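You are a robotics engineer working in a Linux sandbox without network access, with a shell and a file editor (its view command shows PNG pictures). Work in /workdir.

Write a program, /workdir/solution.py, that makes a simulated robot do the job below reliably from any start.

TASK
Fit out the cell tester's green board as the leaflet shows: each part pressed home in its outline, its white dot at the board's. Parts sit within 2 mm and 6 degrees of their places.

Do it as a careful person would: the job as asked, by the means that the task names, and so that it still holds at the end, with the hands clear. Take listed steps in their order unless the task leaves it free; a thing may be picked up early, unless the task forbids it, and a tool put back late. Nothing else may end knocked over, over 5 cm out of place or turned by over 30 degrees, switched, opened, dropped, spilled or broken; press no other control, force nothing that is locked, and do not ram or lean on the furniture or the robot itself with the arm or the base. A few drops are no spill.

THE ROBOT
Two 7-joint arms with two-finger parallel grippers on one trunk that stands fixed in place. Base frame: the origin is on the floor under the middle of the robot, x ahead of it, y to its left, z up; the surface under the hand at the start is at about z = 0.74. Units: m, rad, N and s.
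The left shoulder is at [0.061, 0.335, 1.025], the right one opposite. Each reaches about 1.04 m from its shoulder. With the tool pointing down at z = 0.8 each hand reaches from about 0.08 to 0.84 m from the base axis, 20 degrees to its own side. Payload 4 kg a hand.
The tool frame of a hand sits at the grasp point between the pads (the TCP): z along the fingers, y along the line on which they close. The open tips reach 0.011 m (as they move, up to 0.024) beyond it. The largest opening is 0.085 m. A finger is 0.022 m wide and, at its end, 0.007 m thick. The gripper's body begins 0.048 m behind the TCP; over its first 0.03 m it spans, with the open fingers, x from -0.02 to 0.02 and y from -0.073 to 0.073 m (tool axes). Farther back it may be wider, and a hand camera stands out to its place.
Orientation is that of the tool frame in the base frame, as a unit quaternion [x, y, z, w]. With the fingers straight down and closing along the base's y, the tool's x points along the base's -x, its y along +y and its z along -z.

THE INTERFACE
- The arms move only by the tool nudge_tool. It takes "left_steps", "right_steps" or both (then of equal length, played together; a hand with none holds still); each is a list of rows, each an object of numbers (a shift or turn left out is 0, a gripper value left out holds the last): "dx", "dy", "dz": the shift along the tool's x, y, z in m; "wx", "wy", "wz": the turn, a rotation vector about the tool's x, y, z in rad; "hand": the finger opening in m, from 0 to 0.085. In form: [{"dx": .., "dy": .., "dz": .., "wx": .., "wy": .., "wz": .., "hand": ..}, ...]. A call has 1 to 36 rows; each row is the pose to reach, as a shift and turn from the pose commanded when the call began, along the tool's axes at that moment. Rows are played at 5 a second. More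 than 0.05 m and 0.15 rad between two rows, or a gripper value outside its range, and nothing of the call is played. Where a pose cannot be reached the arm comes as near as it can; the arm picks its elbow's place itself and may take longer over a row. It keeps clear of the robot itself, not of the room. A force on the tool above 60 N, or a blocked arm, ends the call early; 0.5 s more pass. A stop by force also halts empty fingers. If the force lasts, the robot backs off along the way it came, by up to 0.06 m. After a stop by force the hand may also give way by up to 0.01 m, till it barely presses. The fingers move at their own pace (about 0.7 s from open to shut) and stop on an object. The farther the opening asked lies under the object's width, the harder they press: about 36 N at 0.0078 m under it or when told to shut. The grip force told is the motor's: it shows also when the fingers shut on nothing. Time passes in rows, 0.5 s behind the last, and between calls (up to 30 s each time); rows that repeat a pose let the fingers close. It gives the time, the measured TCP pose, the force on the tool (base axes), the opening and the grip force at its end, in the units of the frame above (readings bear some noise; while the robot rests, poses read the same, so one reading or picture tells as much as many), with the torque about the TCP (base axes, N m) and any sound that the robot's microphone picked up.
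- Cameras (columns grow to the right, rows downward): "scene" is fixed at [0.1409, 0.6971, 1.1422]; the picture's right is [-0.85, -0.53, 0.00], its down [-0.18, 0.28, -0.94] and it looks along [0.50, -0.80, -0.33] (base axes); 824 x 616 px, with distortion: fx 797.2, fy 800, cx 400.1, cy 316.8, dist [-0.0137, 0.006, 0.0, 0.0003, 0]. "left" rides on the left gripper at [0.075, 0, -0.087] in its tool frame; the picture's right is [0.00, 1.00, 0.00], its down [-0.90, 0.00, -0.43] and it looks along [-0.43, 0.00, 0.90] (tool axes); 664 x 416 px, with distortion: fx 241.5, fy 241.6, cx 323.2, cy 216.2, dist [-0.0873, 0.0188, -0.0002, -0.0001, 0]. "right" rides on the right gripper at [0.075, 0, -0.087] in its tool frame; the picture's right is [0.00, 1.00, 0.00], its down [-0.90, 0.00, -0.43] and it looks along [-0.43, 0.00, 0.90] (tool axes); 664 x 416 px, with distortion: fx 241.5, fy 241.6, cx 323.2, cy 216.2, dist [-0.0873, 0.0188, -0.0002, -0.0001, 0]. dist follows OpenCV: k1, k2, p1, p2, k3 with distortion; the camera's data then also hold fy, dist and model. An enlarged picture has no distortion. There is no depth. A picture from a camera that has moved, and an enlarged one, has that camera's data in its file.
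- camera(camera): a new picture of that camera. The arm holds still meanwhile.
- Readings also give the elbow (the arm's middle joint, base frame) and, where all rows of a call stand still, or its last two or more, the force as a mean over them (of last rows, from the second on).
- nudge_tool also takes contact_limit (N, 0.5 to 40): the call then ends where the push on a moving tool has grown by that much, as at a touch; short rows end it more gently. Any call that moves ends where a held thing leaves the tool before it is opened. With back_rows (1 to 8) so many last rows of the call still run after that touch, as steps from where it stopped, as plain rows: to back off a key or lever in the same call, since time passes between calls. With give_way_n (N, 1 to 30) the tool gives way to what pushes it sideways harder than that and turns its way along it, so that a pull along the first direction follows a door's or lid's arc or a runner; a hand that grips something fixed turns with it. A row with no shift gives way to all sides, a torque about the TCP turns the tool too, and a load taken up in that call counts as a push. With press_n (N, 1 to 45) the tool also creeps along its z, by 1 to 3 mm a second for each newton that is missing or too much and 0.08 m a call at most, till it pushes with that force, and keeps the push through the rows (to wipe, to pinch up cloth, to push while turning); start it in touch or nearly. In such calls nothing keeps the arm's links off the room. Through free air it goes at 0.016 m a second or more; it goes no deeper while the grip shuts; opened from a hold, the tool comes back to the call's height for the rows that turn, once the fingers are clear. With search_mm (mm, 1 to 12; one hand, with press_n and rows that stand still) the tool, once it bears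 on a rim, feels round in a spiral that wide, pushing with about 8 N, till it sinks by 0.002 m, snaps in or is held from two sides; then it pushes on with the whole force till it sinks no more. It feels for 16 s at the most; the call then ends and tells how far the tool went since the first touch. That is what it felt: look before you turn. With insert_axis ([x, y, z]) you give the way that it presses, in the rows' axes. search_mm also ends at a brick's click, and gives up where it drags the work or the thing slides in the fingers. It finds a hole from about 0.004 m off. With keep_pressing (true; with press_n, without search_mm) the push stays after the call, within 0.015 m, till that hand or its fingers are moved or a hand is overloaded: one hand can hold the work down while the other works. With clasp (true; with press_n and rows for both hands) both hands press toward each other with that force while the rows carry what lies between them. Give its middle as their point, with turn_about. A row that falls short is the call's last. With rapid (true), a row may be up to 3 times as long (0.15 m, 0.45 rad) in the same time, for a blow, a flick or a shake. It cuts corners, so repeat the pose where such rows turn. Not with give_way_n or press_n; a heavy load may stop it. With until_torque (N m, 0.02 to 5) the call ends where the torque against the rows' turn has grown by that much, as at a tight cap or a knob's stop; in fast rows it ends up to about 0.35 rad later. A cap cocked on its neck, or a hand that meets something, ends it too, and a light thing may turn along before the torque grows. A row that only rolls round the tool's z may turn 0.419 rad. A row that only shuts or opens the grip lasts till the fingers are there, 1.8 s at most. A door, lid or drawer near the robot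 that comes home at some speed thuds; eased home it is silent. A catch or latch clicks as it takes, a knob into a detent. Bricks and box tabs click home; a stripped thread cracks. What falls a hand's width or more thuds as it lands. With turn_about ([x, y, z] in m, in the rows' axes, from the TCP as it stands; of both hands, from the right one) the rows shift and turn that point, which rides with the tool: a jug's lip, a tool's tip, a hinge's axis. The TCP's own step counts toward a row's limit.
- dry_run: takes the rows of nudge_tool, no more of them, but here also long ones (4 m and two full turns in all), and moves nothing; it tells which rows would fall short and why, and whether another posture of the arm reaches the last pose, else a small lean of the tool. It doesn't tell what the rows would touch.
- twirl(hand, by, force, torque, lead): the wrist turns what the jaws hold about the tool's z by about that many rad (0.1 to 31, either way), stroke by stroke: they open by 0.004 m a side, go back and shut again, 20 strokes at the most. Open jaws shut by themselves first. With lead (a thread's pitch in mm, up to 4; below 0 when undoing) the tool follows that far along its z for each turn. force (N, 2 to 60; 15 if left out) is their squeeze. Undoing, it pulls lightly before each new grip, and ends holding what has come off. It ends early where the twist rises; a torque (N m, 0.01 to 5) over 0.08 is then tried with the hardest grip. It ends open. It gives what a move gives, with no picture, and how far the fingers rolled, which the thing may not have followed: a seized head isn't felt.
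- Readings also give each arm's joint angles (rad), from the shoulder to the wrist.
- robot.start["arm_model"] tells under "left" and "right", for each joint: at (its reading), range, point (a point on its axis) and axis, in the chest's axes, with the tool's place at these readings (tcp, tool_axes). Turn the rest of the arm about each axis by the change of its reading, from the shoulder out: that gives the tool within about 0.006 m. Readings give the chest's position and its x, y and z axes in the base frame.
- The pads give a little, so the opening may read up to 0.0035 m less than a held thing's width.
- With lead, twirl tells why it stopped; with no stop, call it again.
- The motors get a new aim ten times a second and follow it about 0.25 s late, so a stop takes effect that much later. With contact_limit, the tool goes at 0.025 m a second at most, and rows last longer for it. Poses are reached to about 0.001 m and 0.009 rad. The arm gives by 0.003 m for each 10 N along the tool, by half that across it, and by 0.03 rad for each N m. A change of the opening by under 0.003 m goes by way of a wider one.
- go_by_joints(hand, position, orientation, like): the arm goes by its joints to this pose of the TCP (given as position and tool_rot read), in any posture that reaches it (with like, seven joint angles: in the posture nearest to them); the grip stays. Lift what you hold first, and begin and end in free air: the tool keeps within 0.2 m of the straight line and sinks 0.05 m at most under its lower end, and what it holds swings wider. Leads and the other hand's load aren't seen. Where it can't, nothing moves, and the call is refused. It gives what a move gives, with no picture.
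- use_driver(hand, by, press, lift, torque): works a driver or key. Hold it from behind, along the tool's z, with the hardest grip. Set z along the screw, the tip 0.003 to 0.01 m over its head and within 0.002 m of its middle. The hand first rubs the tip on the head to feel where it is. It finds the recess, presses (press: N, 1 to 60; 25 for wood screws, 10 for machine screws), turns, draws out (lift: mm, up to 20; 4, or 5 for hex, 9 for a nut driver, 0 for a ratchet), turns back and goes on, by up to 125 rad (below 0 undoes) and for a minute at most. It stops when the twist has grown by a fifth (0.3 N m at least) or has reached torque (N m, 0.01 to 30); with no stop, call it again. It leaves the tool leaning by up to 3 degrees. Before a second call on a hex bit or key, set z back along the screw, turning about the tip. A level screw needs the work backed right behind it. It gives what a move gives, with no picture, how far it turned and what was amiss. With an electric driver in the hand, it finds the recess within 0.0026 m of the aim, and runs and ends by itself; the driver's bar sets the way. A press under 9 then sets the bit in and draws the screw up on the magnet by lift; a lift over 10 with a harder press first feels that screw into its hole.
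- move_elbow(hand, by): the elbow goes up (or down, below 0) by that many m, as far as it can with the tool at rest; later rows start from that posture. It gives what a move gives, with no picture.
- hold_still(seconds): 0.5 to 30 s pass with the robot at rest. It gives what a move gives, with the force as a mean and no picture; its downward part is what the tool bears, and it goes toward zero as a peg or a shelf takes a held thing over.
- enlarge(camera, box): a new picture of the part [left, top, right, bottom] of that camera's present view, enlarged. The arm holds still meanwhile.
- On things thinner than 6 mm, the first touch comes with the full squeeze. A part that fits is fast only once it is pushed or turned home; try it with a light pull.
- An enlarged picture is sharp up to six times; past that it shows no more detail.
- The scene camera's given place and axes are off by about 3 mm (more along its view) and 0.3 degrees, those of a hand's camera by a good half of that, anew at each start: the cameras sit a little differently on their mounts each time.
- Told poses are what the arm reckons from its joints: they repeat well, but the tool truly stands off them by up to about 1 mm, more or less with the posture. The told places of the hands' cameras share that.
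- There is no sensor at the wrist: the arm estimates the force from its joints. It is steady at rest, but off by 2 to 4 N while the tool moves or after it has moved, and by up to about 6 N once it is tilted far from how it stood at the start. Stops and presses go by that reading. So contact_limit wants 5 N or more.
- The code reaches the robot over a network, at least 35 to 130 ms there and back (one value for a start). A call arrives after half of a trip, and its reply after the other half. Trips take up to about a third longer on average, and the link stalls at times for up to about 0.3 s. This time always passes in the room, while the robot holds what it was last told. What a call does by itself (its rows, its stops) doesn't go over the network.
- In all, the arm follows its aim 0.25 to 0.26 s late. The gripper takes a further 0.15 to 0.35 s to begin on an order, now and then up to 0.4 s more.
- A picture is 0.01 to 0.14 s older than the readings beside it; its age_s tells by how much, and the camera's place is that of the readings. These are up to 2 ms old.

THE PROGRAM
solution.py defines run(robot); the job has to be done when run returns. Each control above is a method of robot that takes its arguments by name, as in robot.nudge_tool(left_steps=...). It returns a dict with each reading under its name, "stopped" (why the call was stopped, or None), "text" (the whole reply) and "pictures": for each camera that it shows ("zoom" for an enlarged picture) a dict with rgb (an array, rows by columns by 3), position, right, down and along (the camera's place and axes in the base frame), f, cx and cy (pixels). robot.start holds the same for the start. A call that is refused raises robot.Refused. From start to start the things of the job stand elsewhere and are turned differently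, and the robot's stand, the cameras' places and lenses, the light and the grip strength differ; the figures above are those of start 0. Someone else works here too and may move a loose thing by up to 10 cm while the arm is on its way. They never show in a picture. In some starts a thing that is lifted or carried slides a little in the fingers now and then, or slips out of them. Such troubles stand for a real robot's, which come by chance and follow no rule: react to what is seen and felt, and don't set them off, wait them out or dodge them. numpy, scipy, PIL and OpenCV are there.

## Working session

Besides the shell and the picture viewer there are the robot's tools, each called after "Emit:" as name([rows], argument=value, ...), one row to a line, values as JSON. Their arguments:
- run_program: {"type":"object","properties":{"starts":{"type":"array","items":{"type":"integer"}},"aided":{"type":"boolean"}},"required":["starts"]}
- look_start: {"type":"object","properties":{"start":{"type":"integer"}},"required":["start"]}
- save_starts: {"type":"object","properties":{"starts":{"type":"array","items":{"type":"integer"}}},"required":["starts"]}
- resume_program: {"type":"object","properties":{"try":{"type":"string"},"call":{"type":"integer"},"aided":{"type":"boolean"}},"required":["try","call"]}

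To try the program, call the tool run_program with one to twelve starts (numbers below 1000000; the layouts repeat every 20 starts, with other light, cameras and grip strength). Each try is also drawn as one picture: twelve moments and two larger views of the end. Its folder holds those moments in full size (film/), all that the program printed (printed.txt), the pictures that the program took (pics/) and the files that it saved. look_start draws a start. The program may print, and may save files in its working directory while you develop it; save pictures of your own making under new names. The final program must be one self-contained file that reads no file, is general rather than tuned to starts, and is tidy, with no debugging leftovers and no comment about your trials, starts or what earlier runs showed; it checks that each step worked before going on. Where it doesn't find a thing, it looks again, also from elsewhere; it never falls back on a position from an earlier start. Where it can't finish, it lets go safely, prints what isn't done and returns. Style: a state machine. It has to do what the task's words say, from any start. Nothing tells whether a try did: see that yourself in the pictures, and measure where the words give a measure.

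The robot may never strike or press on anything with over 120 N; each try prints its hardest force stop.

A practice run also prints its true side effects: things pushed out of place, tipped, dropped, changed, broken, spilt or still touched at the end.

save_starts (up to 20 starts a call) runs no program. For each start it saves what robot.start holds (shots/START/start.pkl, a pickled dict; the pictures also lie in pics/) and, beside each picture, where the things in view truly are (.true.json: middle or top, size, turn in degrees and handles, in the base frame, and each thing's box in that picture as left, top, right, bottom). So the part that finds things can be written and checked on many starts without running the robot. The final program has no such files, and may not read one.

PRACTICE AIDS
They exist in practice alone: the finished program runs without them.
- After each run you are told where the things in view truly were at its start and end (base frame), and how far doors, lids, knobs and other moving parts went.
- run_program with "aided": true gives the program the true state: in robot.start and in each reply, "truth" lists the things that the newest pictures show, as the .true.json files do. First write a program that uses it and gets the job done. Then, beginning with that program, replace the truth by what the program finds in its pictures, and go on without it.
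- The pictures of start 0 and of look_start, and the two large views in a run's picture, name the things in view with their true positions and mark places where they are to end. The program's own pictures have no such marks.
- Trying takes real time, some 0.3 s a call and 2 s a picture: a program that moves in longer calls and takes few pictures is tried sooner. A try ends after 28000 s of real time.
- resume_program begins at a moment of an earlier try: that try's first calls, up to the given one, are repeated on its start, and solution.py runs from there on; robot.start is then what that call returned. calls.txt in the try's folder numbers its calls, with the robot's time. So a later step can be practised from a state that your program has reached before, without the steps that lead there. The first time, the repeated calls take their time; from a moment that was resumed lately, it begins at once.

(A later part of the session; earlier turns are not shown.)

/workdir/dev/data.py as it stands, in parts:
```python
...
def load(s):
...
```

Emit:
run_program(starts=[4020,4121,4222,4323,4424,4525])

```text
start 4020: the program ran to its end; ended at 1483 s after 1181 calls; force stops 0; side effects: none; picture: runs/034_start4020/film.png
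truly, at the start (base frame, m): processor module middle [0.499, 0.014, 0.747], turned 107.0 degrees; relay middle [0.569, 0.118, 0.757], turned -147.0 degrees; charger card middle [0.718, 0.11, 0.763], turned -92.0 degrees; charger card middle [0.665, 0.25, 0.763], turned -92.0 degrees; terminal plug middle [0.543, -0.129, 0.746], turned -38.0 degrees; fuse middle [0.64, 0.345, 0.743], turned 25.0 degrees; buzzer middle [0.557, -0.018, 0.748], turned 26.0 degrees; display module middle [0.7, -0.326, 0.752], turned 108.0 degrees; radio module middle [0.578, -0.197, 0.746], turned 25.0 degrees; relay middle [0.738, -0.473, 0.748], turned -176.0 degrees; charger card middle [0.66, -0.274, 0.763], turned -90.0 degrees; charger card middle [0.66, -0.348, 0.763], turned -90.0 degrees; terminal plug middle [0.594, -0.388, 0.756], turned -129.0 degrees; knurled knob middle [0.635, -0.504, 0.748], turned 164.0 degrees; second module board middle [0.66, -0.34, 0.747], turned -90.0 degrees; yellow lead middle [0.777, -0.532, 0.742]
truly, at the end (base frame, m): processor module middle [0.694, -0.008, 0.77], turned -90.0 degrees; relay middle [0.744, -0.13, 0.775], turned -91.0 degrees; charger card middle [0.746, -0.018, 0.778], turned -90.0 degrees; charger card middle [0.746, 0.02, 0.778], turned 90.0 degrees; terminal plug middle [0.646, 0.019, 0.774], turned -90.0 degrees; fuse middle [0.646, -0.065, 0.773], turned -90.0 degrees; buzzer middle [0.646, -0.11, 0.772], turned -90.0 degrees; display module middle [0.694, -0.136, 0.769], turned -90.0 degrees; radio module middle [0.694, -0.07, 0.769], turned -90.0 degrees; relay middle [0.745, -0.164, 0.775], turned -90.0 degrees; charger card middle [0.746, -0.055, 0.778], turned 90.0 degrees; charger card middle [0.746,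 -0.094, 0.778], turned 90.0 degrees; terminal plug middle [0.646, -0.021, 0.774], turned -90.0 degrees; knurled knob middle [0.646, -0.154, 0.778], turned -77.0 degrees; second module board middle [0.66, -0.34, 0.747], turned -90.0 degrees; yellow lead middle [0.777, -0.532, 0.742]
Trouble: the buzzer was not gripped
All parts are fitted.

start 4121: the program ran to its end; ended at 1792 s after 1327 calls; force stops 0; side effects: none; picture: runs/034_start4121/film.png
truly, at the start (base frame, m): processor module middle [0.496, 0.248, 0.749], turned -161.0 degrees; relay middle [0.791, 0.368, 0.751], turned -31.0 degrees; charger card middle [0.668, 0.228, 0.763], turned -90.0 degrees; charger card middle [0.61, 0.366, 0.763], turned -90.0 degrees; terminal plug middle [0.477, 0.363, 0.746], turned -34.0 degrees; fuse middle [0.493, 0.117, 0.743], turned 20.0 degrees; buzzer middle [0.538, 0.171, 0.747], turned 175.0 degrees; display module middle [0.523, -0.201, 0.752], turned 123.0 degrees; radio module middle [0.711, -0.249, 0.75], turned 168.0 degrees; relay middle [0.588, -0.113, 0.751], turned -2.0 degrees; charger card middle [0.61, -0.174, 0.763], turned -90.0 degrees; charger card middle [0.61, -0.248, 0.763], turned -90.0 degrees; terminal plug middle [0.617, -0.385, 0.746], turned 114.0 degrees; knurled knob middle [0.572, -0.349, 0.754], turned 33.0 degrees; first module board middle [0.61, 0.3, 0.747], turned -90.0 degrees; second module board middle [0.61, -0.24, 0.747], turned -90.0 degrees
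truly, at the end (base frame, m): processor module middle [0.644, 0.092, 0.77], turned -90.0 degrees; relay middle [0.694, -0.03, 0.775], turned -90.0 degrees; charger card middle [0.696, 0.082, 0.778], turned -90.0 degrees; charger card middle [0.696, 0.12, 0.778], turned -90.0 degrees; terminal plug middle [0.596, 0.118, 0.774], turned -90.0 degrees; fuse middle [0.596, 0.034, 0.773], turned -90.0 degrees; buzzer middle [0.596, -0.01, 0.772], turned 90.0 degrees; display module middle [0.644, -0.036, 0.769], turned -90.0 degrees; radio module middle [0.644, 0.03, 0.77], turned -90.0 degrees; relay middle [0.694, -0.063, 0.775], turned -90.0 degrees; charger card middle [0.696, 0.045, 0.778], turned 91.0 degrees; charger card middle [0.696, 0.007, 0.778], turned 90.0 degrees; terminal plug middle [0.596, 0.078, 0.774], turned -90.0 degrees; knurled knob middle [0.596, -0.054, 0.778], turned 132.0 degrees; black lead middle [0.727, -0.532, 0.742]; green lead middle [0.728, -0.632, 0.742]
Trouble: the processor has left the hand
Trouble: the plug has left the hand
All parts are fitted.

start 4222: the program ran to its end; ended at 1304 s after 1069 calls; force stops 0; side effects: none; picture: runs/034_start4222/film.png
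truly, at the start (base frame, m): processor module middle [0.734, 0.279, 0.747], turned 58.0 degrees; relay middle [0.553, 0.012, 0.748], turned -21.0 degrees; charger card middle [0.668, 0.078, 0.763], turned -90.0 degrees; charger card middle [0.61, 0.216, 0.763], turned -90.0 degrees; terminal plug middle [0.463, 0.007, 0.746], turned 160.0 degrees; fuse middle [0.53, 0.136, 0.748], turned 14.0 degrees; buzzer middle [0.709, 0.222, 0.748], turned -86.0 degrees; display module middle [0.512, -0.373, 0.749], turned 98.0 degrees; radio module middle [0.487, -0.108, 0.746], turned 69.0 degrees; relay middle [0.629, -0.542, 0.751], turned -33.0 degrees; charger card middle [0.61, -0.324, 0.763], turned -90.0 degrees; charger card middle [0.61, -0.398, 0.763], turned -90.0 degrees; terminal plug middle [0.55, -0.253, 0.746], turned -74.0 degrees; knurled knob middle [0.677, -0.511, 0.751], turned -7.0 degrees; first module board middle [0.61, 0.15, 0.747], turned -90.0 degrees; green main board middle [0.65, -0.12, 0.759], turned -90.0 degrees
truly, at the end (base frame, m): processor module middle [0.644, -0.058, 0.77], turned -90.0 degrees; relay middle [0.694, -0.179, 0.775], turned -90.0 degrees; charger card middle [0.696, -0.068, 0.778], turned -89.0 degrees; charger card middle [0.696, -0.03, 0.778], turned 90.0 degrees; terminal plug middle [0.596, -0.032, 0.774], turned -90.0 degrees; fuse middle [0.596, -0.116, 0.773], turned 90.0 degrees; buzzer middle [0.596, -0.16, 0.772], turned -90.0 degrees; display module middle [0.644, -0.186, 0.769], turned -90.0 degrees; radio module middle [0.644, -0.12, 0.77], turned -90.0 degrees; relay middle [0.694, -0.214, 0.775], turned -90.0 degrees; charger card middle [0.696, -0.105, 0.778], turned -90.0 degrees; charger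 card middle [0.696, -0.143, 0.778], turned -90.0 degrees; terminal plug middle [0.596, -0.072, 0.774], turned -90.0 degrees; knurled knob middle [0.596, -0.204, 0.778], turned 157.0 degrees; second module board middle [0.61, -0.39, 0.747], turned -90.0 degrees; yellow lead middle [0.727, -0.582, 0.742]
All parts are fitted.

start 4323: the program ran to its end; ended at 1203 s after 971 calls; force stops 0; side effects: none; picture: runs/034_start4323/film.png
truly, at the start (base frame, m): processor module middle [0.541, 0.286, 0.747], turned 7.0 degrees; relay middle [0.451, -0.19, 0.751], turned -14.0 degrees; charger card middle [0.65, 0.073, 0.763], turned -88.0 degrees; charger card middle [0.587, 0.209, 0.763], turned -88.0 degrees; terminal plug middle [0.529, -0.103, 0.746], turned -151.0 degrees; fuse middle [0.576, 0.102, 0.748], turned 175.0 degrees; buzzer middle [0.601, 0.255, 0.748], turned -10.0 degrees; display module middle [0.685, -0.355, 0.753], turned -117.0 degrees; radio module middle [0.516, -0.192, 0.746], turned -173.0 degrees; relay middle [0.745, -0.475, 0.751], turned -71.0 degrees; charger card middle [0.601, -0.333, 0.763], turned -92.0 degrees; charger card middle [0.598, -0.407, 0.763], turned -92.0 degrees; terminal plug middle [0.425, -0.136, 0.746], turned -38.0 degrees; knurled knob middle [0.631, -0.425, 0.754], turned 131.0 degrees; first module board middle [0.589, 0.143, 0.747], turned -88.0 degrees; green main board middle [0.65, -0.12, 0.759], turned -90.0 degrees
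truly, at the end (base frame, m): processor module middle [0.644, -0.058, 0.77], turned -90.0 degrees; relay middle [0.695, -0.18, 0.775], turned -90.0 degrees; charger card middle [0.697, -0.068, 0.778], turned -89.0 degrees; charger card middle [0.696, -0.03, 0.778], turned 90.0 degrees; terminal plug middle [0.596, -0.032, 0.774], turned -90.0 degrees; fuse middle [0.597, -0.116, 0.773], turned 90.0 degrees; buzzer middle [0.597, -0.16, 0.772], turned 91.0 degrees; display module middle [0.645, -0.186, 0.769], turned -90.0 degrees; radio module middle [0.645, -0.12, 0.769], turned -90.0 degrees; relay middle [0.695, -0.213, 0.775], turned -90.0 degrees; charger card middle [0.697, -0.105, 0.778], turned -90.0 degrees; charger card middle [0.697, -0.143, 0.778], turned -90.0 degrees; terminal plug middle [0.597, -0.072, 0.774], turned -90.0 degrees; knurled knob middle [0.597, -0.204, 0.778], turned -165.0 degrees; second module board middle [0.598, -0.399, 0.747], turned -92.0 degrees; yellow lead middle [0.727, -0.582, 0.742]
All parts are fitted.

start 4424: the program ran to its end; ended at 1280 s after 1045 calls; force stops 0; side effects: none; picture: runs/034_start4424/film.png
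truly, at the start (base frame, m): processor module middle [0.618, 0.427, 0.749], turned -42.0 degrees; relay middle [0.553, 0.299, 0.751], turned -74.0 degrees; charger card middle [0.718, 0.228, 0.763], turned -90.0 degrees; charger card middle [0.66, 0.366, 0.763], turned -90.0 degrees; terminal plug middle [0.697, 0.274, 0.752], turned 178.0 degrees; fuse middle [0.642, 0.204, 0.748], turned -134.0 degrees; buzzer middle [0.77, 0.443, 0.748], turned 121.0 degrees; display module middle [0.53, -0.28, 0.746], turned 81.0 degrees; radio module middle [0.648, -0.334, 0.752], turned 5.0 degrees; relay middle [0.64, -0.388, 0.751], turned -79.0 degrees; charger card middle [0.66, -0.174, 0.763], turned -90.0 degrees; charger card middle [0.66, -0.248, 0.763], turned -90.0 degrees; terminal plug middle [0.589, -0.245, 0.752], turned 70.0 degrees; knurled knob middle [0.502, -0.181, 0.748], turned 172.0 degrees; second module board middle [0.66, -0.24, 0.747], turned -90.0 degrees; green main board middle [0.7, 0.03, 0.759], turned -90.0 degrees
truly, at the end (base frame, m): processor module middle [0.694, 0.092, 0.77], turned -90.0 degrees; relay middle [0.744, -0.03, 0.775], turned -90.0 degrees; charger card middle [0.746, 0.082, 0.778], turned -90.0 degrees; charger card middle [0.746, 0.12, 0.778], turned 90.0 degrees; terminal plug middle [0.646, 0.118, 0.774], turned -90.0 degrees; fuse middle [0.646, 0.035, 0.773], turned -90.0 degrees; buzzer middle [0.646, -0.01, 0.772], turned 91.0 degrees; display module middle [0.694, -0.036, 0.769], turned -90.0 degrees; radio module middle [0.694, 0.03, 0.769], turned -90.0 degrees; relay middle [0.744, -0.064, 0.775], turned -90.0 degrees; charger card middle [0.746, 0.044, 0.778], turned 90.0 degrees; charger card middle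 [0.746, 0.006, 0.778], turned 90.0 degrees; terminal plug middle [0.646, 0.078, 0.774], turned -90.0 degrees; knurled knob middle [0.646, -0.054, 0.778], turned -78.0 degrees; first module board middle [0.66, 0.3, 0.747], turned -90.0 degrees; black lead middle [0.777, -0.532, 0.742]
Trouble: the card has left the hand
Trouble: the card has left the hand
All parts are fitted.

start 4525: the program ran to its end; ended at 1212 s after 999 calls; force stops 0; side effects: none; picture: runs/034_start4525/film.png
truly, at the start (base frame, m): processor module middle [0.552, 0.172, 0.747], turned 74.0 degrees; relay middle [0.619, 0.05, 0.751], turned -158.0 degrees; charger card middle [0.778, 0.091, 0.763], turned -92.0 degrees; charger card middle [0.724, 0.231, 0.763], turned -92.0 degrees; terminal plug middle [0.688, 0.165, 0.752], turned -58.0 degrees; fuse middle [0.609, -0.032, 0.743], turned 132.0 degrees; buzzer middle [0.654, 0.02, 0.748], turned 12.0 degrees; display module middle [0.559, -0.285, 0.746], turned 27.0 degrees; radio module middle [0.861, -0.364, 0.746], turned 78.0 degrees; relay middle [0.574, -0.397, 0.751], turned 62.0 degrees; charger card middle [0.725, -0.329, 0.763], turned -92.0 degrees; charger card middle [0.722, -0.403, 0.763], turned -92.0 degrees; terminal plug middle [0.635, -0.092, 0.746], turned 13.0 degrees; knurled knob middle [0.718, -0.365, 0.754], turned -89.0 degrees; green main board middle [0.75, -0.12, 0.759], turned -90.0 degrees; second module board middle [0.723, -0.395, 0.747], turned -92.0 degrees
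truly, at the end (base frame, m): processor module middle [0.744, -0.058, 0.77], turned -90.0 degrees; relay middle [0.794, -0.18, 0.775], turned -91.0 degrees; charger card middle [0.796, -0.067, 0.778], turned -90.0 degrees; charger card middle [0.796, -0.029, 0.778], turned -89.0 degrees; terminal plug middle [0.696, -0.031, 0.774], turned -90.0 degrees; fuse middle [0.696, -0.115, 0.773], turned -90.0 degrees; buzzer middle [0.696, -0.16, 0.772], turned -90.0 degrees; display module middle [0.744, -0.186, 0.769], turned -90.0 degrees; radio module middle [0.744, -0.119, 0.77], turned -90.0 degrees; relay middle [0.794, -0.213, 0.775], turned -90.0 degrees; charger card middle [0.796, -0.105, 0.778], turned -90.0 degrees; charger card middle [0.796, -0.143, 0.778], turned -90.0 degrees; terminal plug middle [0.696, -0.072, 0.774], turned -90.0 degrees; knurled knob middle [0.696, -0.204, 0.778], turned -35.0 degrees; second module board middle [0.722, -0.395, 0.747], turned -92.0 degrees
All parts are fitted.
```

View /workdir/runs/034_start4121/film.png

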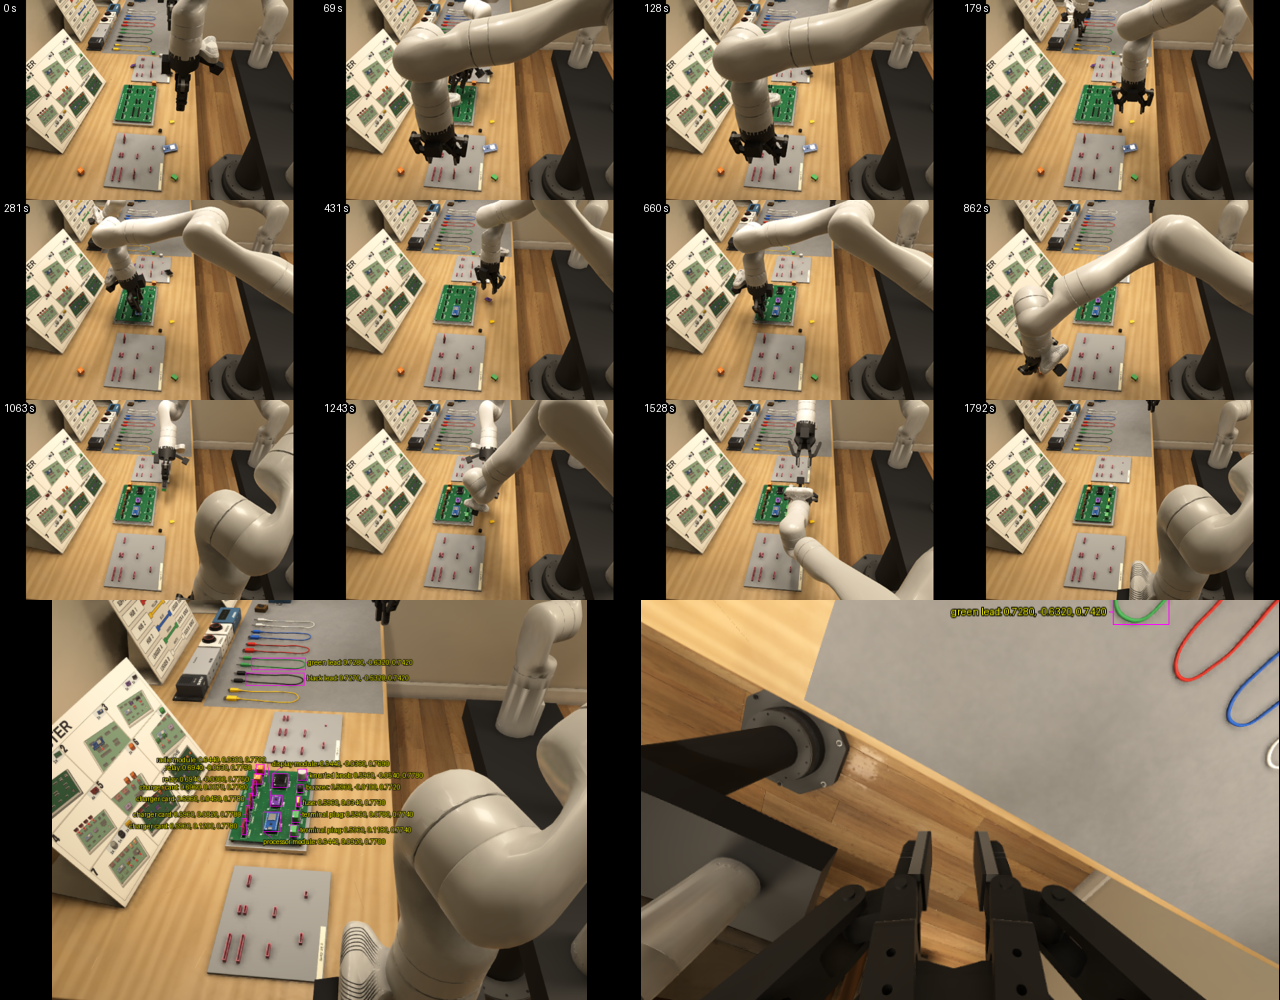

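```bash
cd /workdir; ls runs/034_start4121 runs/034_start4121/film | head -40; ls runs/034_start4121/pics | tail -36 | grep png | tr '\n' ' '
```

```text
runs/034_start4121:
calls.txt
film
film.png
pics
printed.txt
solution.py

runs/034_start4121/film:
00_0s.png
01_69s.png
02_128s.png
03_179s.png
04_281s.png
05_431s.png
06_660s.png
07_862s.png
08_1063s.png
09_1243s.png
10_1528s.png
11_1792s.png
864_zoom.png 873_zoom.png 874_zoom.png 878_zoom.png 879_zoom.png 906_zoom.png 907_zoom.png 911_zoom.png 923_zoom.png 930_zoom.png 938_zoom.png 948_zoom.png 963_zoom.png 967_zoom.png 972_zoom.png 975_zoom.png 990_zoom.png 995_zoom.png 
```

```bash
cd /workdir && cat > dev/finals.py <<'E'
import sys,glob,json,os,cv2,numpy as np
tiles=[]
for d in sorted(glob.glob(f'/workdir/runs/{sys.argv[1]}*')):
    P=sorted(glob.glob(d+'/pics/*_zoom.png'),key=lambda p:int(os.path.basename(p).split('_')[0]))[-22:]
    f=lambda p:(lambda j:j.get('f',j.get('fx')))(json.load(open(p[:-4]+'.json')))
    p=min(P[::-1],key=lambda p:round(f(p),-2)); im=cv2.imread(p); im=cv2.resize(im,(664,416))
    cv2.putText(im,d.split('start')[1]+' '+os.path.basename(p),(5,18),0,0.6,(0,255,255),2); tiles.append(im)
while len(tiles)%2: tiles.append(tiles[0]*0)
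cv2.imwrite('/workdir/v/finals.png',np.vstack([np.hstack(tiles[i:i+2]) for i in range(0,len(tiles),2)]))
E
timeout 100 python3 dev/finals.py 034
```

```text
(no output)
```

View /workdir/v/finals.png

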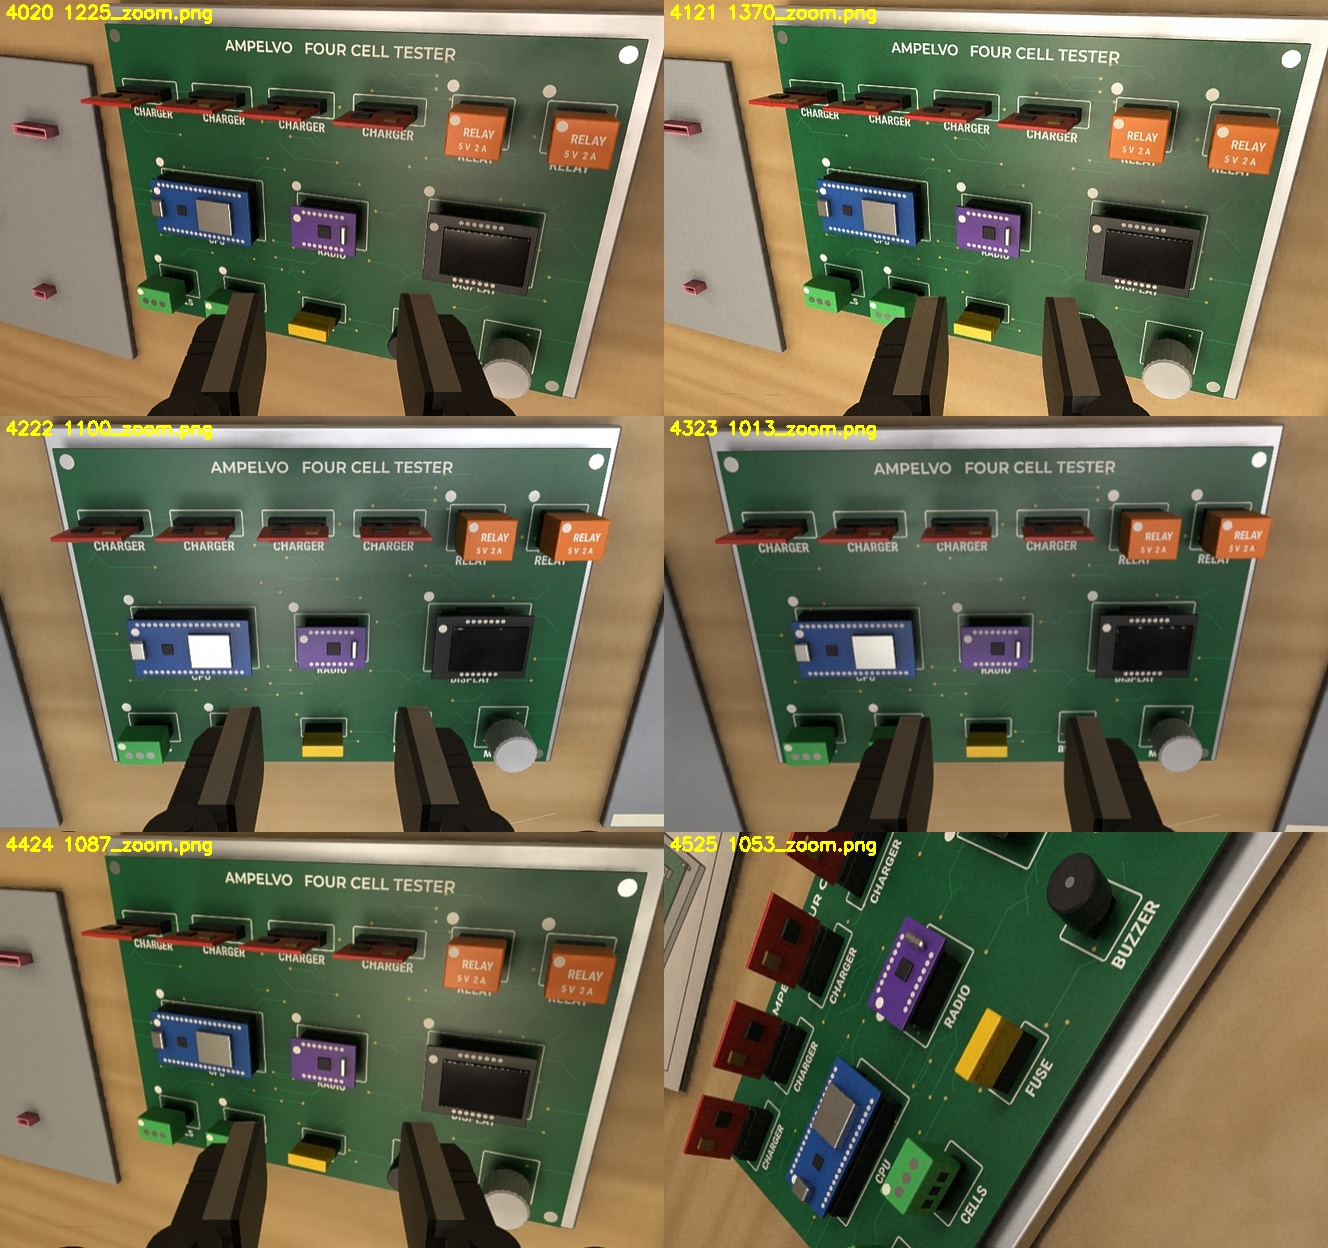

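Emit:
run_program(starts=[4626,4727,4828,4929,5030,5131])

```text
start 4626: the program ran to its end; ended at 1217 s after 1022 calls; force stops 0; side effects: none; picture: runs/035_start4626/film.png
truly, at the start (base frame, m): processor module middle [0.509, 0.036, 0.747], turned 17.0 degrees; relay middle [0.62, 0.334, 0.748], turned -39.0 degrees; charger card middle [0.668, 0.128, 0.763], turned -90.0 degrees; charger card middle [0.61, 0.266, 0.763], turned -90.0 degrees; terminal plug middle [0.731, 0.307, 0.746], turned 102.0 degrees; fuse middle [0.679, 0.231, 0.748], turned -13.0 degrees; buzzer middle [0.481, -0.102, 0.748], turned 100.0 degrees; display module middle [0.527, -0.284, 0.753], turned 33.0 degrees; radio module middle [0.509, -0.023, 0.746], turned -138.0 degrees; relay middle [0.735, -0.347, 0.751], turned -149.0 degrees; charger card middle [0.595, -0.269, 0.763], turned -87.0 degrees; charger card middle [0.599, -0.343, 0.763], turned -87.0 degrees; terminal plug middle [0.522, -0.075, 0.746], turned 80.0 degrees; knurled knob middle [0.454, -0.28, 0.748], turned 177.0 degrees; first module board middle [0.61, 0.2, 0.747], turned -90.0 degrees; second module board middle [0.598, -0.335, 0.747], turned -87.0 degrees
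truly, at the end (base frame, m): processor module middle [0.644, -0.007, 0.77], turned -90.0 degrees; relay middle [0.694, -0.13, 0.775], turned -91.0 degrees; charger card middle [0.696, -0.017, 0.778], turned -90.0 degrees; charger card middle [0.696, 0.02, 0.778], turned -90.0 degrees; terminal plug middle [0.596, 0.019, 0.774], turned -90.0 degrees; fuse middle [0.596, -0.065, 0.773], turned -90.0 degrees; buzzer middle [0.596, -0.11, 0.772], turned 90.0 degrees; display module middle [0.644, -0.136, 0.769], turned -90.0 degrees; radio module middle [0.644, -0.069, 0.769], turned -90.0 degrees; relay middle [0.694, -0.163, 0.775], turned -91.0 degrees; charger card middle [0.696, -0.055, 0.778], turned 90.0 degrees; charger card middle [0.696, -0.093, 0.778], turned -90.0 degrees; terminal plug middle [0.596, -0.021, 0.774], turned -90.0 degrees; knurled knob middle [0.596, -0.154, 0.778], turned 61.0 degrees; second module board middle [0.598, -0.335, 0.747], turned -87.0 degrees; yellow lead middle [0.727, -0.532, 0.742]
All parts are fitted.

start 4727: the program ran to its end; ended at 1232 s after 992 calls; force stops 0; side effects: none; picture: runs/035_start4727/film.png
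truly, at the start (base frame, m): processor module middle [0.645, 0.373, 0.749], turned 124.0 degrees; relay middle [0.44, 0.086, 0.751], turned 62.0 degrees; charger card middle [0.618, 0.178, 0.763], turned -90.0 degrees; charger card middle [0.56, 0.316, 0.763], turned -90.0 degrees; terminal plug middle [0.544, 0.287, 0.752], turned 139.0 degrees; fuse middle [0.541, 0.395, 0.743], turned -6.0 degrees; buzzer middle [0.475, 0.155, 0.754], turned -135.0 degrees; display module middle [0.555, -0.46, 0.746], turned -89.0 degrees; radio module middle [0.67, -0.272, 0.746], turned 129.0 degrees; relay middle [0.442, -0.242, 0.751], turned 75.0 degrees; charger card middle [0.56, -0.224, 0.763], turned -90.0 degrees; charger card middle [0.56, -0.298, 0.763], turned -90.0 degrees; terminal plug middle [0.612, -0.258, 0.752], turned 160.0 degrees; knurled knob middle [0.692, -0.223, 0.748], turned -126.0 degrees; second module board middle [0.56, -0.29, 0.747], turned -90.0 degrees; first module board middle [0.56, 0.25, 0.747], turned -90.0 degrees
truly, at the end (base frame, m): processor module middle [0.594, 0.042, 0.77], turned -90.0 degrees; relay middle [0.644, -0.08, 0.775], turned -90.0 degrees; charger card middle [0.646, 0.032, 0.779], turned 91.0 degrees; charger card middle [0.646, 0.07, 0.778], turned -90.0 degrees; terminal plug middle [0.546, 0.069, 0.774], turned -90.0 degrees; fuse middle [0.546, -0.016, 0.773], turned 90.0 degrees; buzzer middle [0.546, -0.06, 0.772], turned 91.0 degrees; display module middle [0.594, -0.086, 0.769], turned -90.0 degrees; radio module middle [0.594, -0.02, 0.769], turned -90.0 degrees; relay middle [0.644, -0.113, 0.775], turned -90.0 degrees; charger card middle [0.646, -0.006, 0.778], turned -90.0 degrees; charger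 card middle [0.646, -0.043, 0.778], turned 90.0 degrees; terminal plug middle [0.546, 0.028, 0.774], turned -90.0 degrees; knurled knob middle [0.546, -0.104, 0.778], turned -55.0 degrees; black lead middle [0.677, -0.582, 0.742]; yellow lead middle [0.677, -0.482, 0.742]
Trouble: the relay was not gripped
All parts are fitted.

start 4828: the program ran to its end; ended at 1394 s after 1098 calls; force stops 0; side effects: none; picture: runs/035_start4828/film.png
truly, at the start (base frame, m): processor module middle [0.591, 0.209, 0.753], turned -139.0 degrees; relay middle [0.778, 0.221, 0.751], turned 94.0 degrees; charger card middle [0.684, 0.234, 0.763], turned -87.0 degrees; charger card middle [0.618, 0.368, 0.763], turned -87.0 degrees; terminal plug middle [0.602, 0.323, 0.752], turned -76.0 degrees; fuse middle [0.658, 0.45, 0.743], turned -160.0 degrees; buzzer middle [0.531, 0.145, 0.748], turned -140.0 degrees; display module middle [0.455, -0.085, 0.746], turned 26.0 degrees; radio module middle [0.617, -0.328, 0.752], turned 147.0 degrees; relay middle [0.595, -0.117, 0.748], turned 178.0 degrees; charger card middle [0.623, -0.191, 0.763], turned -87.0 degrees; charger card middle [0.627, -0.265, 0.763], turned -87.0 degrees; terminal plug middle [0.529, -0.04, 0.746], turned 165.0 degrees; knurled knob middle [0.521, -0.139, 0.749], turned -150.0 degrees; green main board middle [0.65, 0.03, 0.759], turned -90.0 degrees; first module board middle [0.622, 0.302, 0.747], turned -87.0 degrees
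truly, at the end (base frame, m): processor module middle [0.644, 0.092, 0.77], turned -90.0 degrees; relay middle [0.694, -0.03, 0.775], turned -90.0 degrees; charger card middle [0.696, 0.082, 0.778], turned -90.0 degrees; charger card middle [0.696, 0.12, 0.778], turned -90.0 degrees; terminal plug middle [0.596, 0.119, 0.774], turned -90.0 degrees; fuse middle [0.596, 0.035, 0.773], turned -90.0 degrees; buzzer middle [0.596, -0.01, 0.772], turned 90.0 degrees; display module middle [0.644, -0.036, 0.769], turned -90.0 degrees; radio module middle [0.644, 0.031, 0.77], turned -90.0 degrees; relay middle [0.694, -0.063, 0.775], turned -90.0 degrees; charger card middle [0.696, 0.045, 0.778], turned 90.0 degrees; charger card middle [0.696, 0.007, 0.778], turned 90.0 degrees; terminal plug middle [0.596, 0.078, 0.774], turned -90.0 degrees; knurled knob middle [0.596, -0.054, 0.778], turned -37.0 degrees; black lead middle [0.727, -0.532, 0.742]; first module board middle [0.622, 0.302, 0.747], turned -87.0 degrees
Trouble: the radio has left the hand
All parts are fitted.

start 4929: the program ran to its end; ended at 1567 s after 1230 calls; force stops 0; side effects: none; picture: runs/035_start4929/film.png
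truly, at the start (base frame, m): processor module middle [0.703, 0.259, 0.747], turned -120.0 degrees; relay middle [0.468, 0.251, 0.757], turned 179.0 degrees; charger card middle [0.613, 0.224, 0.763], turned -92.0 degrees; charger card middle [0.561, 0.364, 0.763], turned -92.0 degrees; terminal plug middle [0.44, 0.307, 0.746], turned 115.0 degrees; fuse middle [0.465, 0.198, 0.748], turned -123.0 degrees; buzzer middle [0.641, 0.455, 0.748], turned 53.0 degrees; display module middle [0.424, -0.132, 0.746], turned -9.0 degrees; radio module middle [0.599, -0.367, 0.746], turned 85.0 degrees; relay middle [0.536, -0.339, 0.757], turned 91.0 degrees; charger card middle [0.56, -0.174, 0.763], turned -90.0 degrees; charger card middle [0.56, -0.248, 0.763], turned -90.0 degrees; terminal plug middle [0.694, -0.229, 0.746], turned 129.0 degrees; knurled knob middle [0.453, -0.007, 0.748], turned 39.0 degrees; first module board middle [0.558, 0.298, 0.747], turned -92.0 degrees; second module board middle [0.56, -0.24, 0.747], turned -90.0 degrees
truly, at the end (base frame, m): processor module middle [0.595, 0.102, 0.771], turned -90.0 degrees; relay middle [0.644, -0.02, 0.775], turned -90.0 degrees; charger card middle [0.647, 0.092, 0.778], turned -91.0 degrees; charger card middle [0.647, 0.131, 0.778], turned -89.0 degrees; terminal plug middle [0.547, 0.129, 0.774], turned -91.0 degrees; fuse middle [0.546, 0.044, 0.773], turned -92.0 degrees; buzzer middle [0.546, 0.001, 0.772], turned -91.0 degrees; display module middle [0.594, -0.025, 0.769], turned -90.0 degrees; radio module middle [0.595, 0.041, 0.769], turned -90.0 degrees; relay middle [0.644, -0.053, 0.775], turned -90.0 degrees; charger card middle [0.647, 0.055, 0.778], turned 89.0 degrees; charger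 card middle [0.646, 0.017, 0.778], turned 90.0 degrees; terminal plug middle [0.547, 0.089, 0.774], turned -91.0 degrees; knurled knob middle [0.546, -0.043, 0.778], turned 43.0 degrees; black lead middle [0.677, -0.532, 0.742]; green lead middle [0.678, -0.632, 0.742]
Trouble: the display does not enter its socket
Trouble: the display is not seen in the hand
Trouble: the display is not seen in the hand
Trouble: the board is not where it was
Trouble: the card has left the hand
All parts are fitted.

start 5030: the program ran to its end; ended at 1085 s after 909 calls; force stops 0; side effects: none; picture: runs/035_start5030/film.png
truly, at the start (base frame, m): processor module middle [0.702, 0.147, 0.747], turned 54.0 degrees; relay middle [0.647, 0.223, 0.757], turned 125.0 degrees; charger card middle [0.614, 0.206, 0.763], turned -90.0 degrees; charger card middle [0.556, 0.344, 0.763], turned -90.0 degrees; terminal plug middle [0.555, 0.158, 0.75], turned -117.0 degrees; fuse middle [0.388, 0.3, 0.743], turned 116.0 degrees; buzzer middle [0.689, 0.29, 0.748], turned -34.0 degrees; display module middle [0.435, -0.107, 0.746], turned 38.0 degrees; radio module middle [0.491, -0.443, 0.746], turned 82.0 degrees; relay middle [0.442, -0.426, 0.751], turned 84.0 degrees; charger card middle [0.567, -0.209, 0.763], turned -94.0 degrees; charger card middle [0.562, -0.283, 0.763], turned -94.0 degrees; terminal plug middle [0.7, -0.325, 0.746], turned -4.0 degrees; knurled knob middle [0.593, -0.295, 0.754], turned -85.0 degrees; first module board middle [0.556, 0.278, 0.747], turned -90.0 degrees; second module board middle [0.562, -0.275, 0.747], turned -94.0 degrees
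truly, at the end (base frame, m): processor module middle [0.594, 0.042, 0.77], turned -90.0 degrees; relay middle [0.644, -0.08, 0.775], turned -89.0 degrees; charger card middle [0.646, 0.032, 0.778], turned 90.0 degrees; charger card middle [0.646, 0.07, 0.778], turned -90.0 degrees; terminal plug middle [0.546, 0.068, 0.774], turned -90.0 degrees; fuse middle [0.546, -0.015, 0.773], turned 90.0 degrees; buzzer middle [0.546, -0.06, 0.772], turned -90.0 degrees; display module middle [0.594, -0.086, 0.77], turned -90.0 degrees; radio module middle [0.594, -0.02, 0.769], turned -90.0 degrees; charger card middle [0.646, -0.006, 0.778], turned -89.0 degrees; charger card middle [0.646, -0.044, 0.778], turned 90.0 degrees; terminal plug middle [0.546, 0.028, 0.774], turned -90.0 degrees; knurled knob middle [0.546, -0.104, 0.778], turned 56.0 degrees; black lead middle [0.677, -0.582, 0.742]; yellow lead middle [0.677, -0.482, 0.742]; green lead middle [0.678, -0.682, 0.742]
All parts are fitted.

start 5131: the program ran to its end; ended at 1474 s after 1106 calls; force stops 0; side effects: none; picture: runs/035_start5131/film.png
truly, at the start (base frame, m): processor module middle [0.46, 0.22, 0.752], turned -156.0 degrees; relay middle [0.439, 0.322, 0.751], turned 112.0 degrees; charger card middle [0.618, 0.128, 0.763], turned -90.0 degrees; charger card middle [0.56, 0.266, 0.763], turned -90.0 degrees; terminal plug middle [0.445, -0.075, 0.746], turned -24.0 degrees; fuse middle [0.633, 0.089, 0.748], turned -55.0 degrees; buzzer middle [0.652, 0.316, 0.748], turned 115.0 degrees; display module middle [0.513, -0.423, 0.752], turned 48.0 degrees; radio module middle [0.407, -0.212, 0.746], turned 57.0 degrees; relay middle [0.736, -0.277, 0.751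], turned 172.0 degrees; charger card middle [0.576, -0.264, 0.763], turned -89.0 degrees; charger card middle [0.577, -0.338, 0.763], turned -89.0 degrees; terminal plug middle [0.543, -0.211, 0.747], turned -164.0 degrees; knurled knob middle [0.459, -0.121, 0.748], turned -175.0 degrees; green main board middle [0.6, -0.07, 0.759], turned -90.0 degrees; first module board middle [0.56, 0.2, 0.747], turned -90.0 degrees
truly, at the end (base frame, m): processor module middle [0.594, -0.008, 0.77], turned -90.0 degrees; relay middle [0.644, -0.13, 0.775], turned -90.0 degrees; charger card middle [0.646, -0.018, 0.778], turned 90.0 degrees; charger card middle [0.646, 0.02, 0.778], turned -89.0 degrees; terminal plug middle [0.546, 0.018, 0.774], turned -90.0 degrees; fuse middle [0.546, -0.065, 0.774], turned -90.0 degrees; buzzer middle [0.546, -0.11, 0.772], turned -89.0 degrees; display module middle [0.594, -0.136, 0.77], turned -90.0 degrees; radio module middle [0.594, -0.07, 0.77], turned -90.0 degrees; relay middle [0.644, -0.164, 0.775], turned -89.0 degrees; charger card middle [0.646, -0.056, 0.778], turned -91.0 degrees; charger card middle [0.646, -0.094, 0.778], turned -90.0 degrees; terminal plug middle [0.546, -0.022, 0.774], turned -90.0 degrees; knurled knob middle [0.546, -0.154, 0.778], turned -102.0 degrees; yellow lead middle [0.677, -0.532, 0.742]; black lead middle [0.677, -0.632, 0.742]
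Trouble: the radio was not gripped
Trouble: the card has left the hand
All parts are fitted.
```

```bash
cd /workdir; timeout 100 python3 dev/finals.py 035_start5030; cp v/finals.png v/f5030.png; head -c 600 runs/035_start4929/calls.txt | head -3; grep -n "enlarge" runs/035_start4929/calls.txt | sed -n 44,72p | cut -d: -f2 | awk '{printf "%s@%s ",$1,$2}'; echo; ls runs/035_start4929/pics/*zoom.png | xargs -n1 basename | sort -n | sed -n 44,72p | tr '\n' ' '
```

```text
1 2.0 s dry_run
2 7.6 s nudge_tool
3 9.0 s nudge_tool
214@328.7 218@334.8 219@335.2 227@343.8 228@344.1 259@375.5 260@375.6 267@389.4 282@407.5 286@412.9 287@413.3 329@470.9 336@477.9 356@500.0 367@518.9 379@533.2 385@544.1 393@556.8 403@569.3 410@583.6 411@584.0 415@590.7 422@598.9 426@603.1 427@603.5 458@634.9 459@635.0 463@641.1 476@655.9 
245_zoom.png 250_zoom.png 251_zoom.png 259_zoom.png 260_zoom.png 293_zoom.png 294_zoom.png 301_zoom.png 317_zoom.png 321_zoom.png 322_zoom.png 367_zoom.png 374_zoom.png 395_zoom.png 407_zoom.png 419_zoom.png 426_zoom.png 434_zoom.png 444_zoom.png 452_zoom.png 453_zoom.png 457_zoom.png 464_zoom.png 468_zoom.png 469_zoom.png 501_zoom.png 502_zoom.png 507_zoom.png 520_zoom.png 
```

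View /workdir/v/f5030.png

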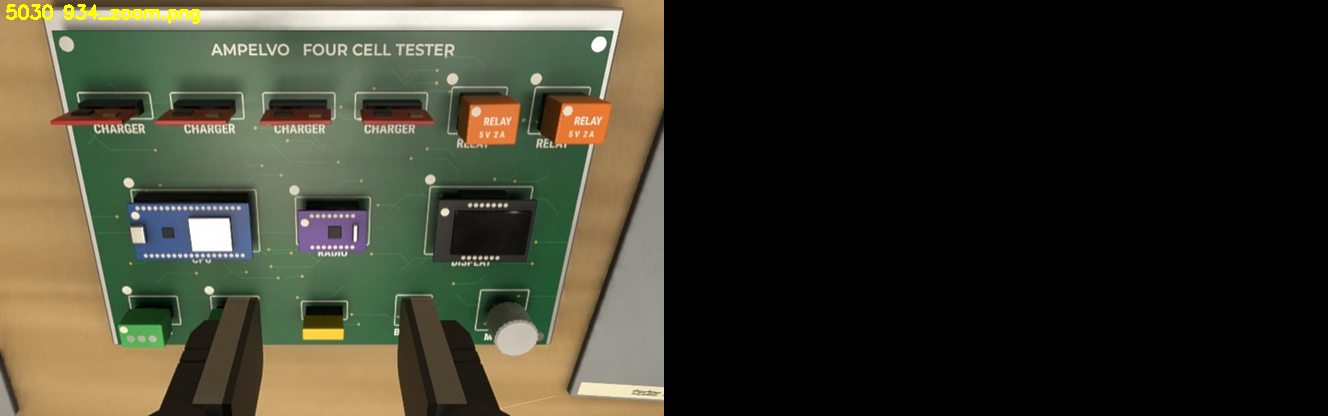

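```bash
cd /workdir && python3 - <<'E'
import cv2,numpy as np
ns=[293,294,301,317,321,322,367,374,395,407,419,426,434,444,452,453]
T=[]
for n in ns:
    im=cv2.resize(cv2.imread(f'runs/035_start4929/pics/{n}_zoom.png'),(332,208),interpolation=cv2.INTER_AREA); cv2.putText(im,str(n),(4,16),0,0.55,(0,255,255),2); T.append(im)
cv2.imwrite('v/s.png',np.vstack([np.hstack(T[i:i+4]) for i in range(0,16,4)]))
E
sed -n 286,385p runs/035_start4929/calls.txt | awk '{printf "%s:%s%s ",$1,$2,substr($4,1,1)}'
```

```text
286:412.9e 287:413.3e 288:414.5n 289:415.6h 290:416.7h 291:417.7n 292:418.8h 293:419.8n 294:421.0h 295:421.8n 296:422.9h 297:424.0h 298:424.8n 299:425.9h 300:427.2n 301:428.3h 302:429.7n 303:430.8h 304:431.6n 305:432.4n 306:433.3n 307:434.1n 308:434.9n 309:435.7n 310:436.5n 311:437.3n 312:438.1n 313:438.9n 314:439.8n 315:440.9h 316:442.0h 317:443.1h 318:444.0n 319:461.2n 320:462.3h 321:463.4h 322:464.6h 323:465.4n 324:467.0n 325:468.1h 326:468.9n 327:469.7n 328:470.8h 329:470.9e 330:473.1n 331:473.9n 332:475.0h 333:475.9n 334:476.6n 335:477.8h 336:477.9e 337:480.1n 338:480.9n 339:482.1h 340:483.0n 341:483.8n 342:484.0d 343:486.4n 344:487.5h 345:488.3n 346:489.4h 347:490.2n 348:491.3h 349:492.4h 350:493.5n 351:494.6h 352:496.4n 353:497.9n 354:498.8n 355:499.9h 356:500.0e 357:502.1d 358:507.6n 359:508.9n 360:509.1d 361:513.6n 362:514.7h 363:515.8h 364:516.6n 365:517.7h 366:518.8h 367:518.9e 368:520.4n 369:521.5h 370:522.6h 371:524.6n 372:525.7h 373:526.8h 374:528.2n 375:529.6n 376:530.9n 377:532.0h 378:533.1h 379:533.2e 380:533.6d 381:540.0n 382:541.8n 383:542.9h 384:544.0h 385:544.1e 
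```

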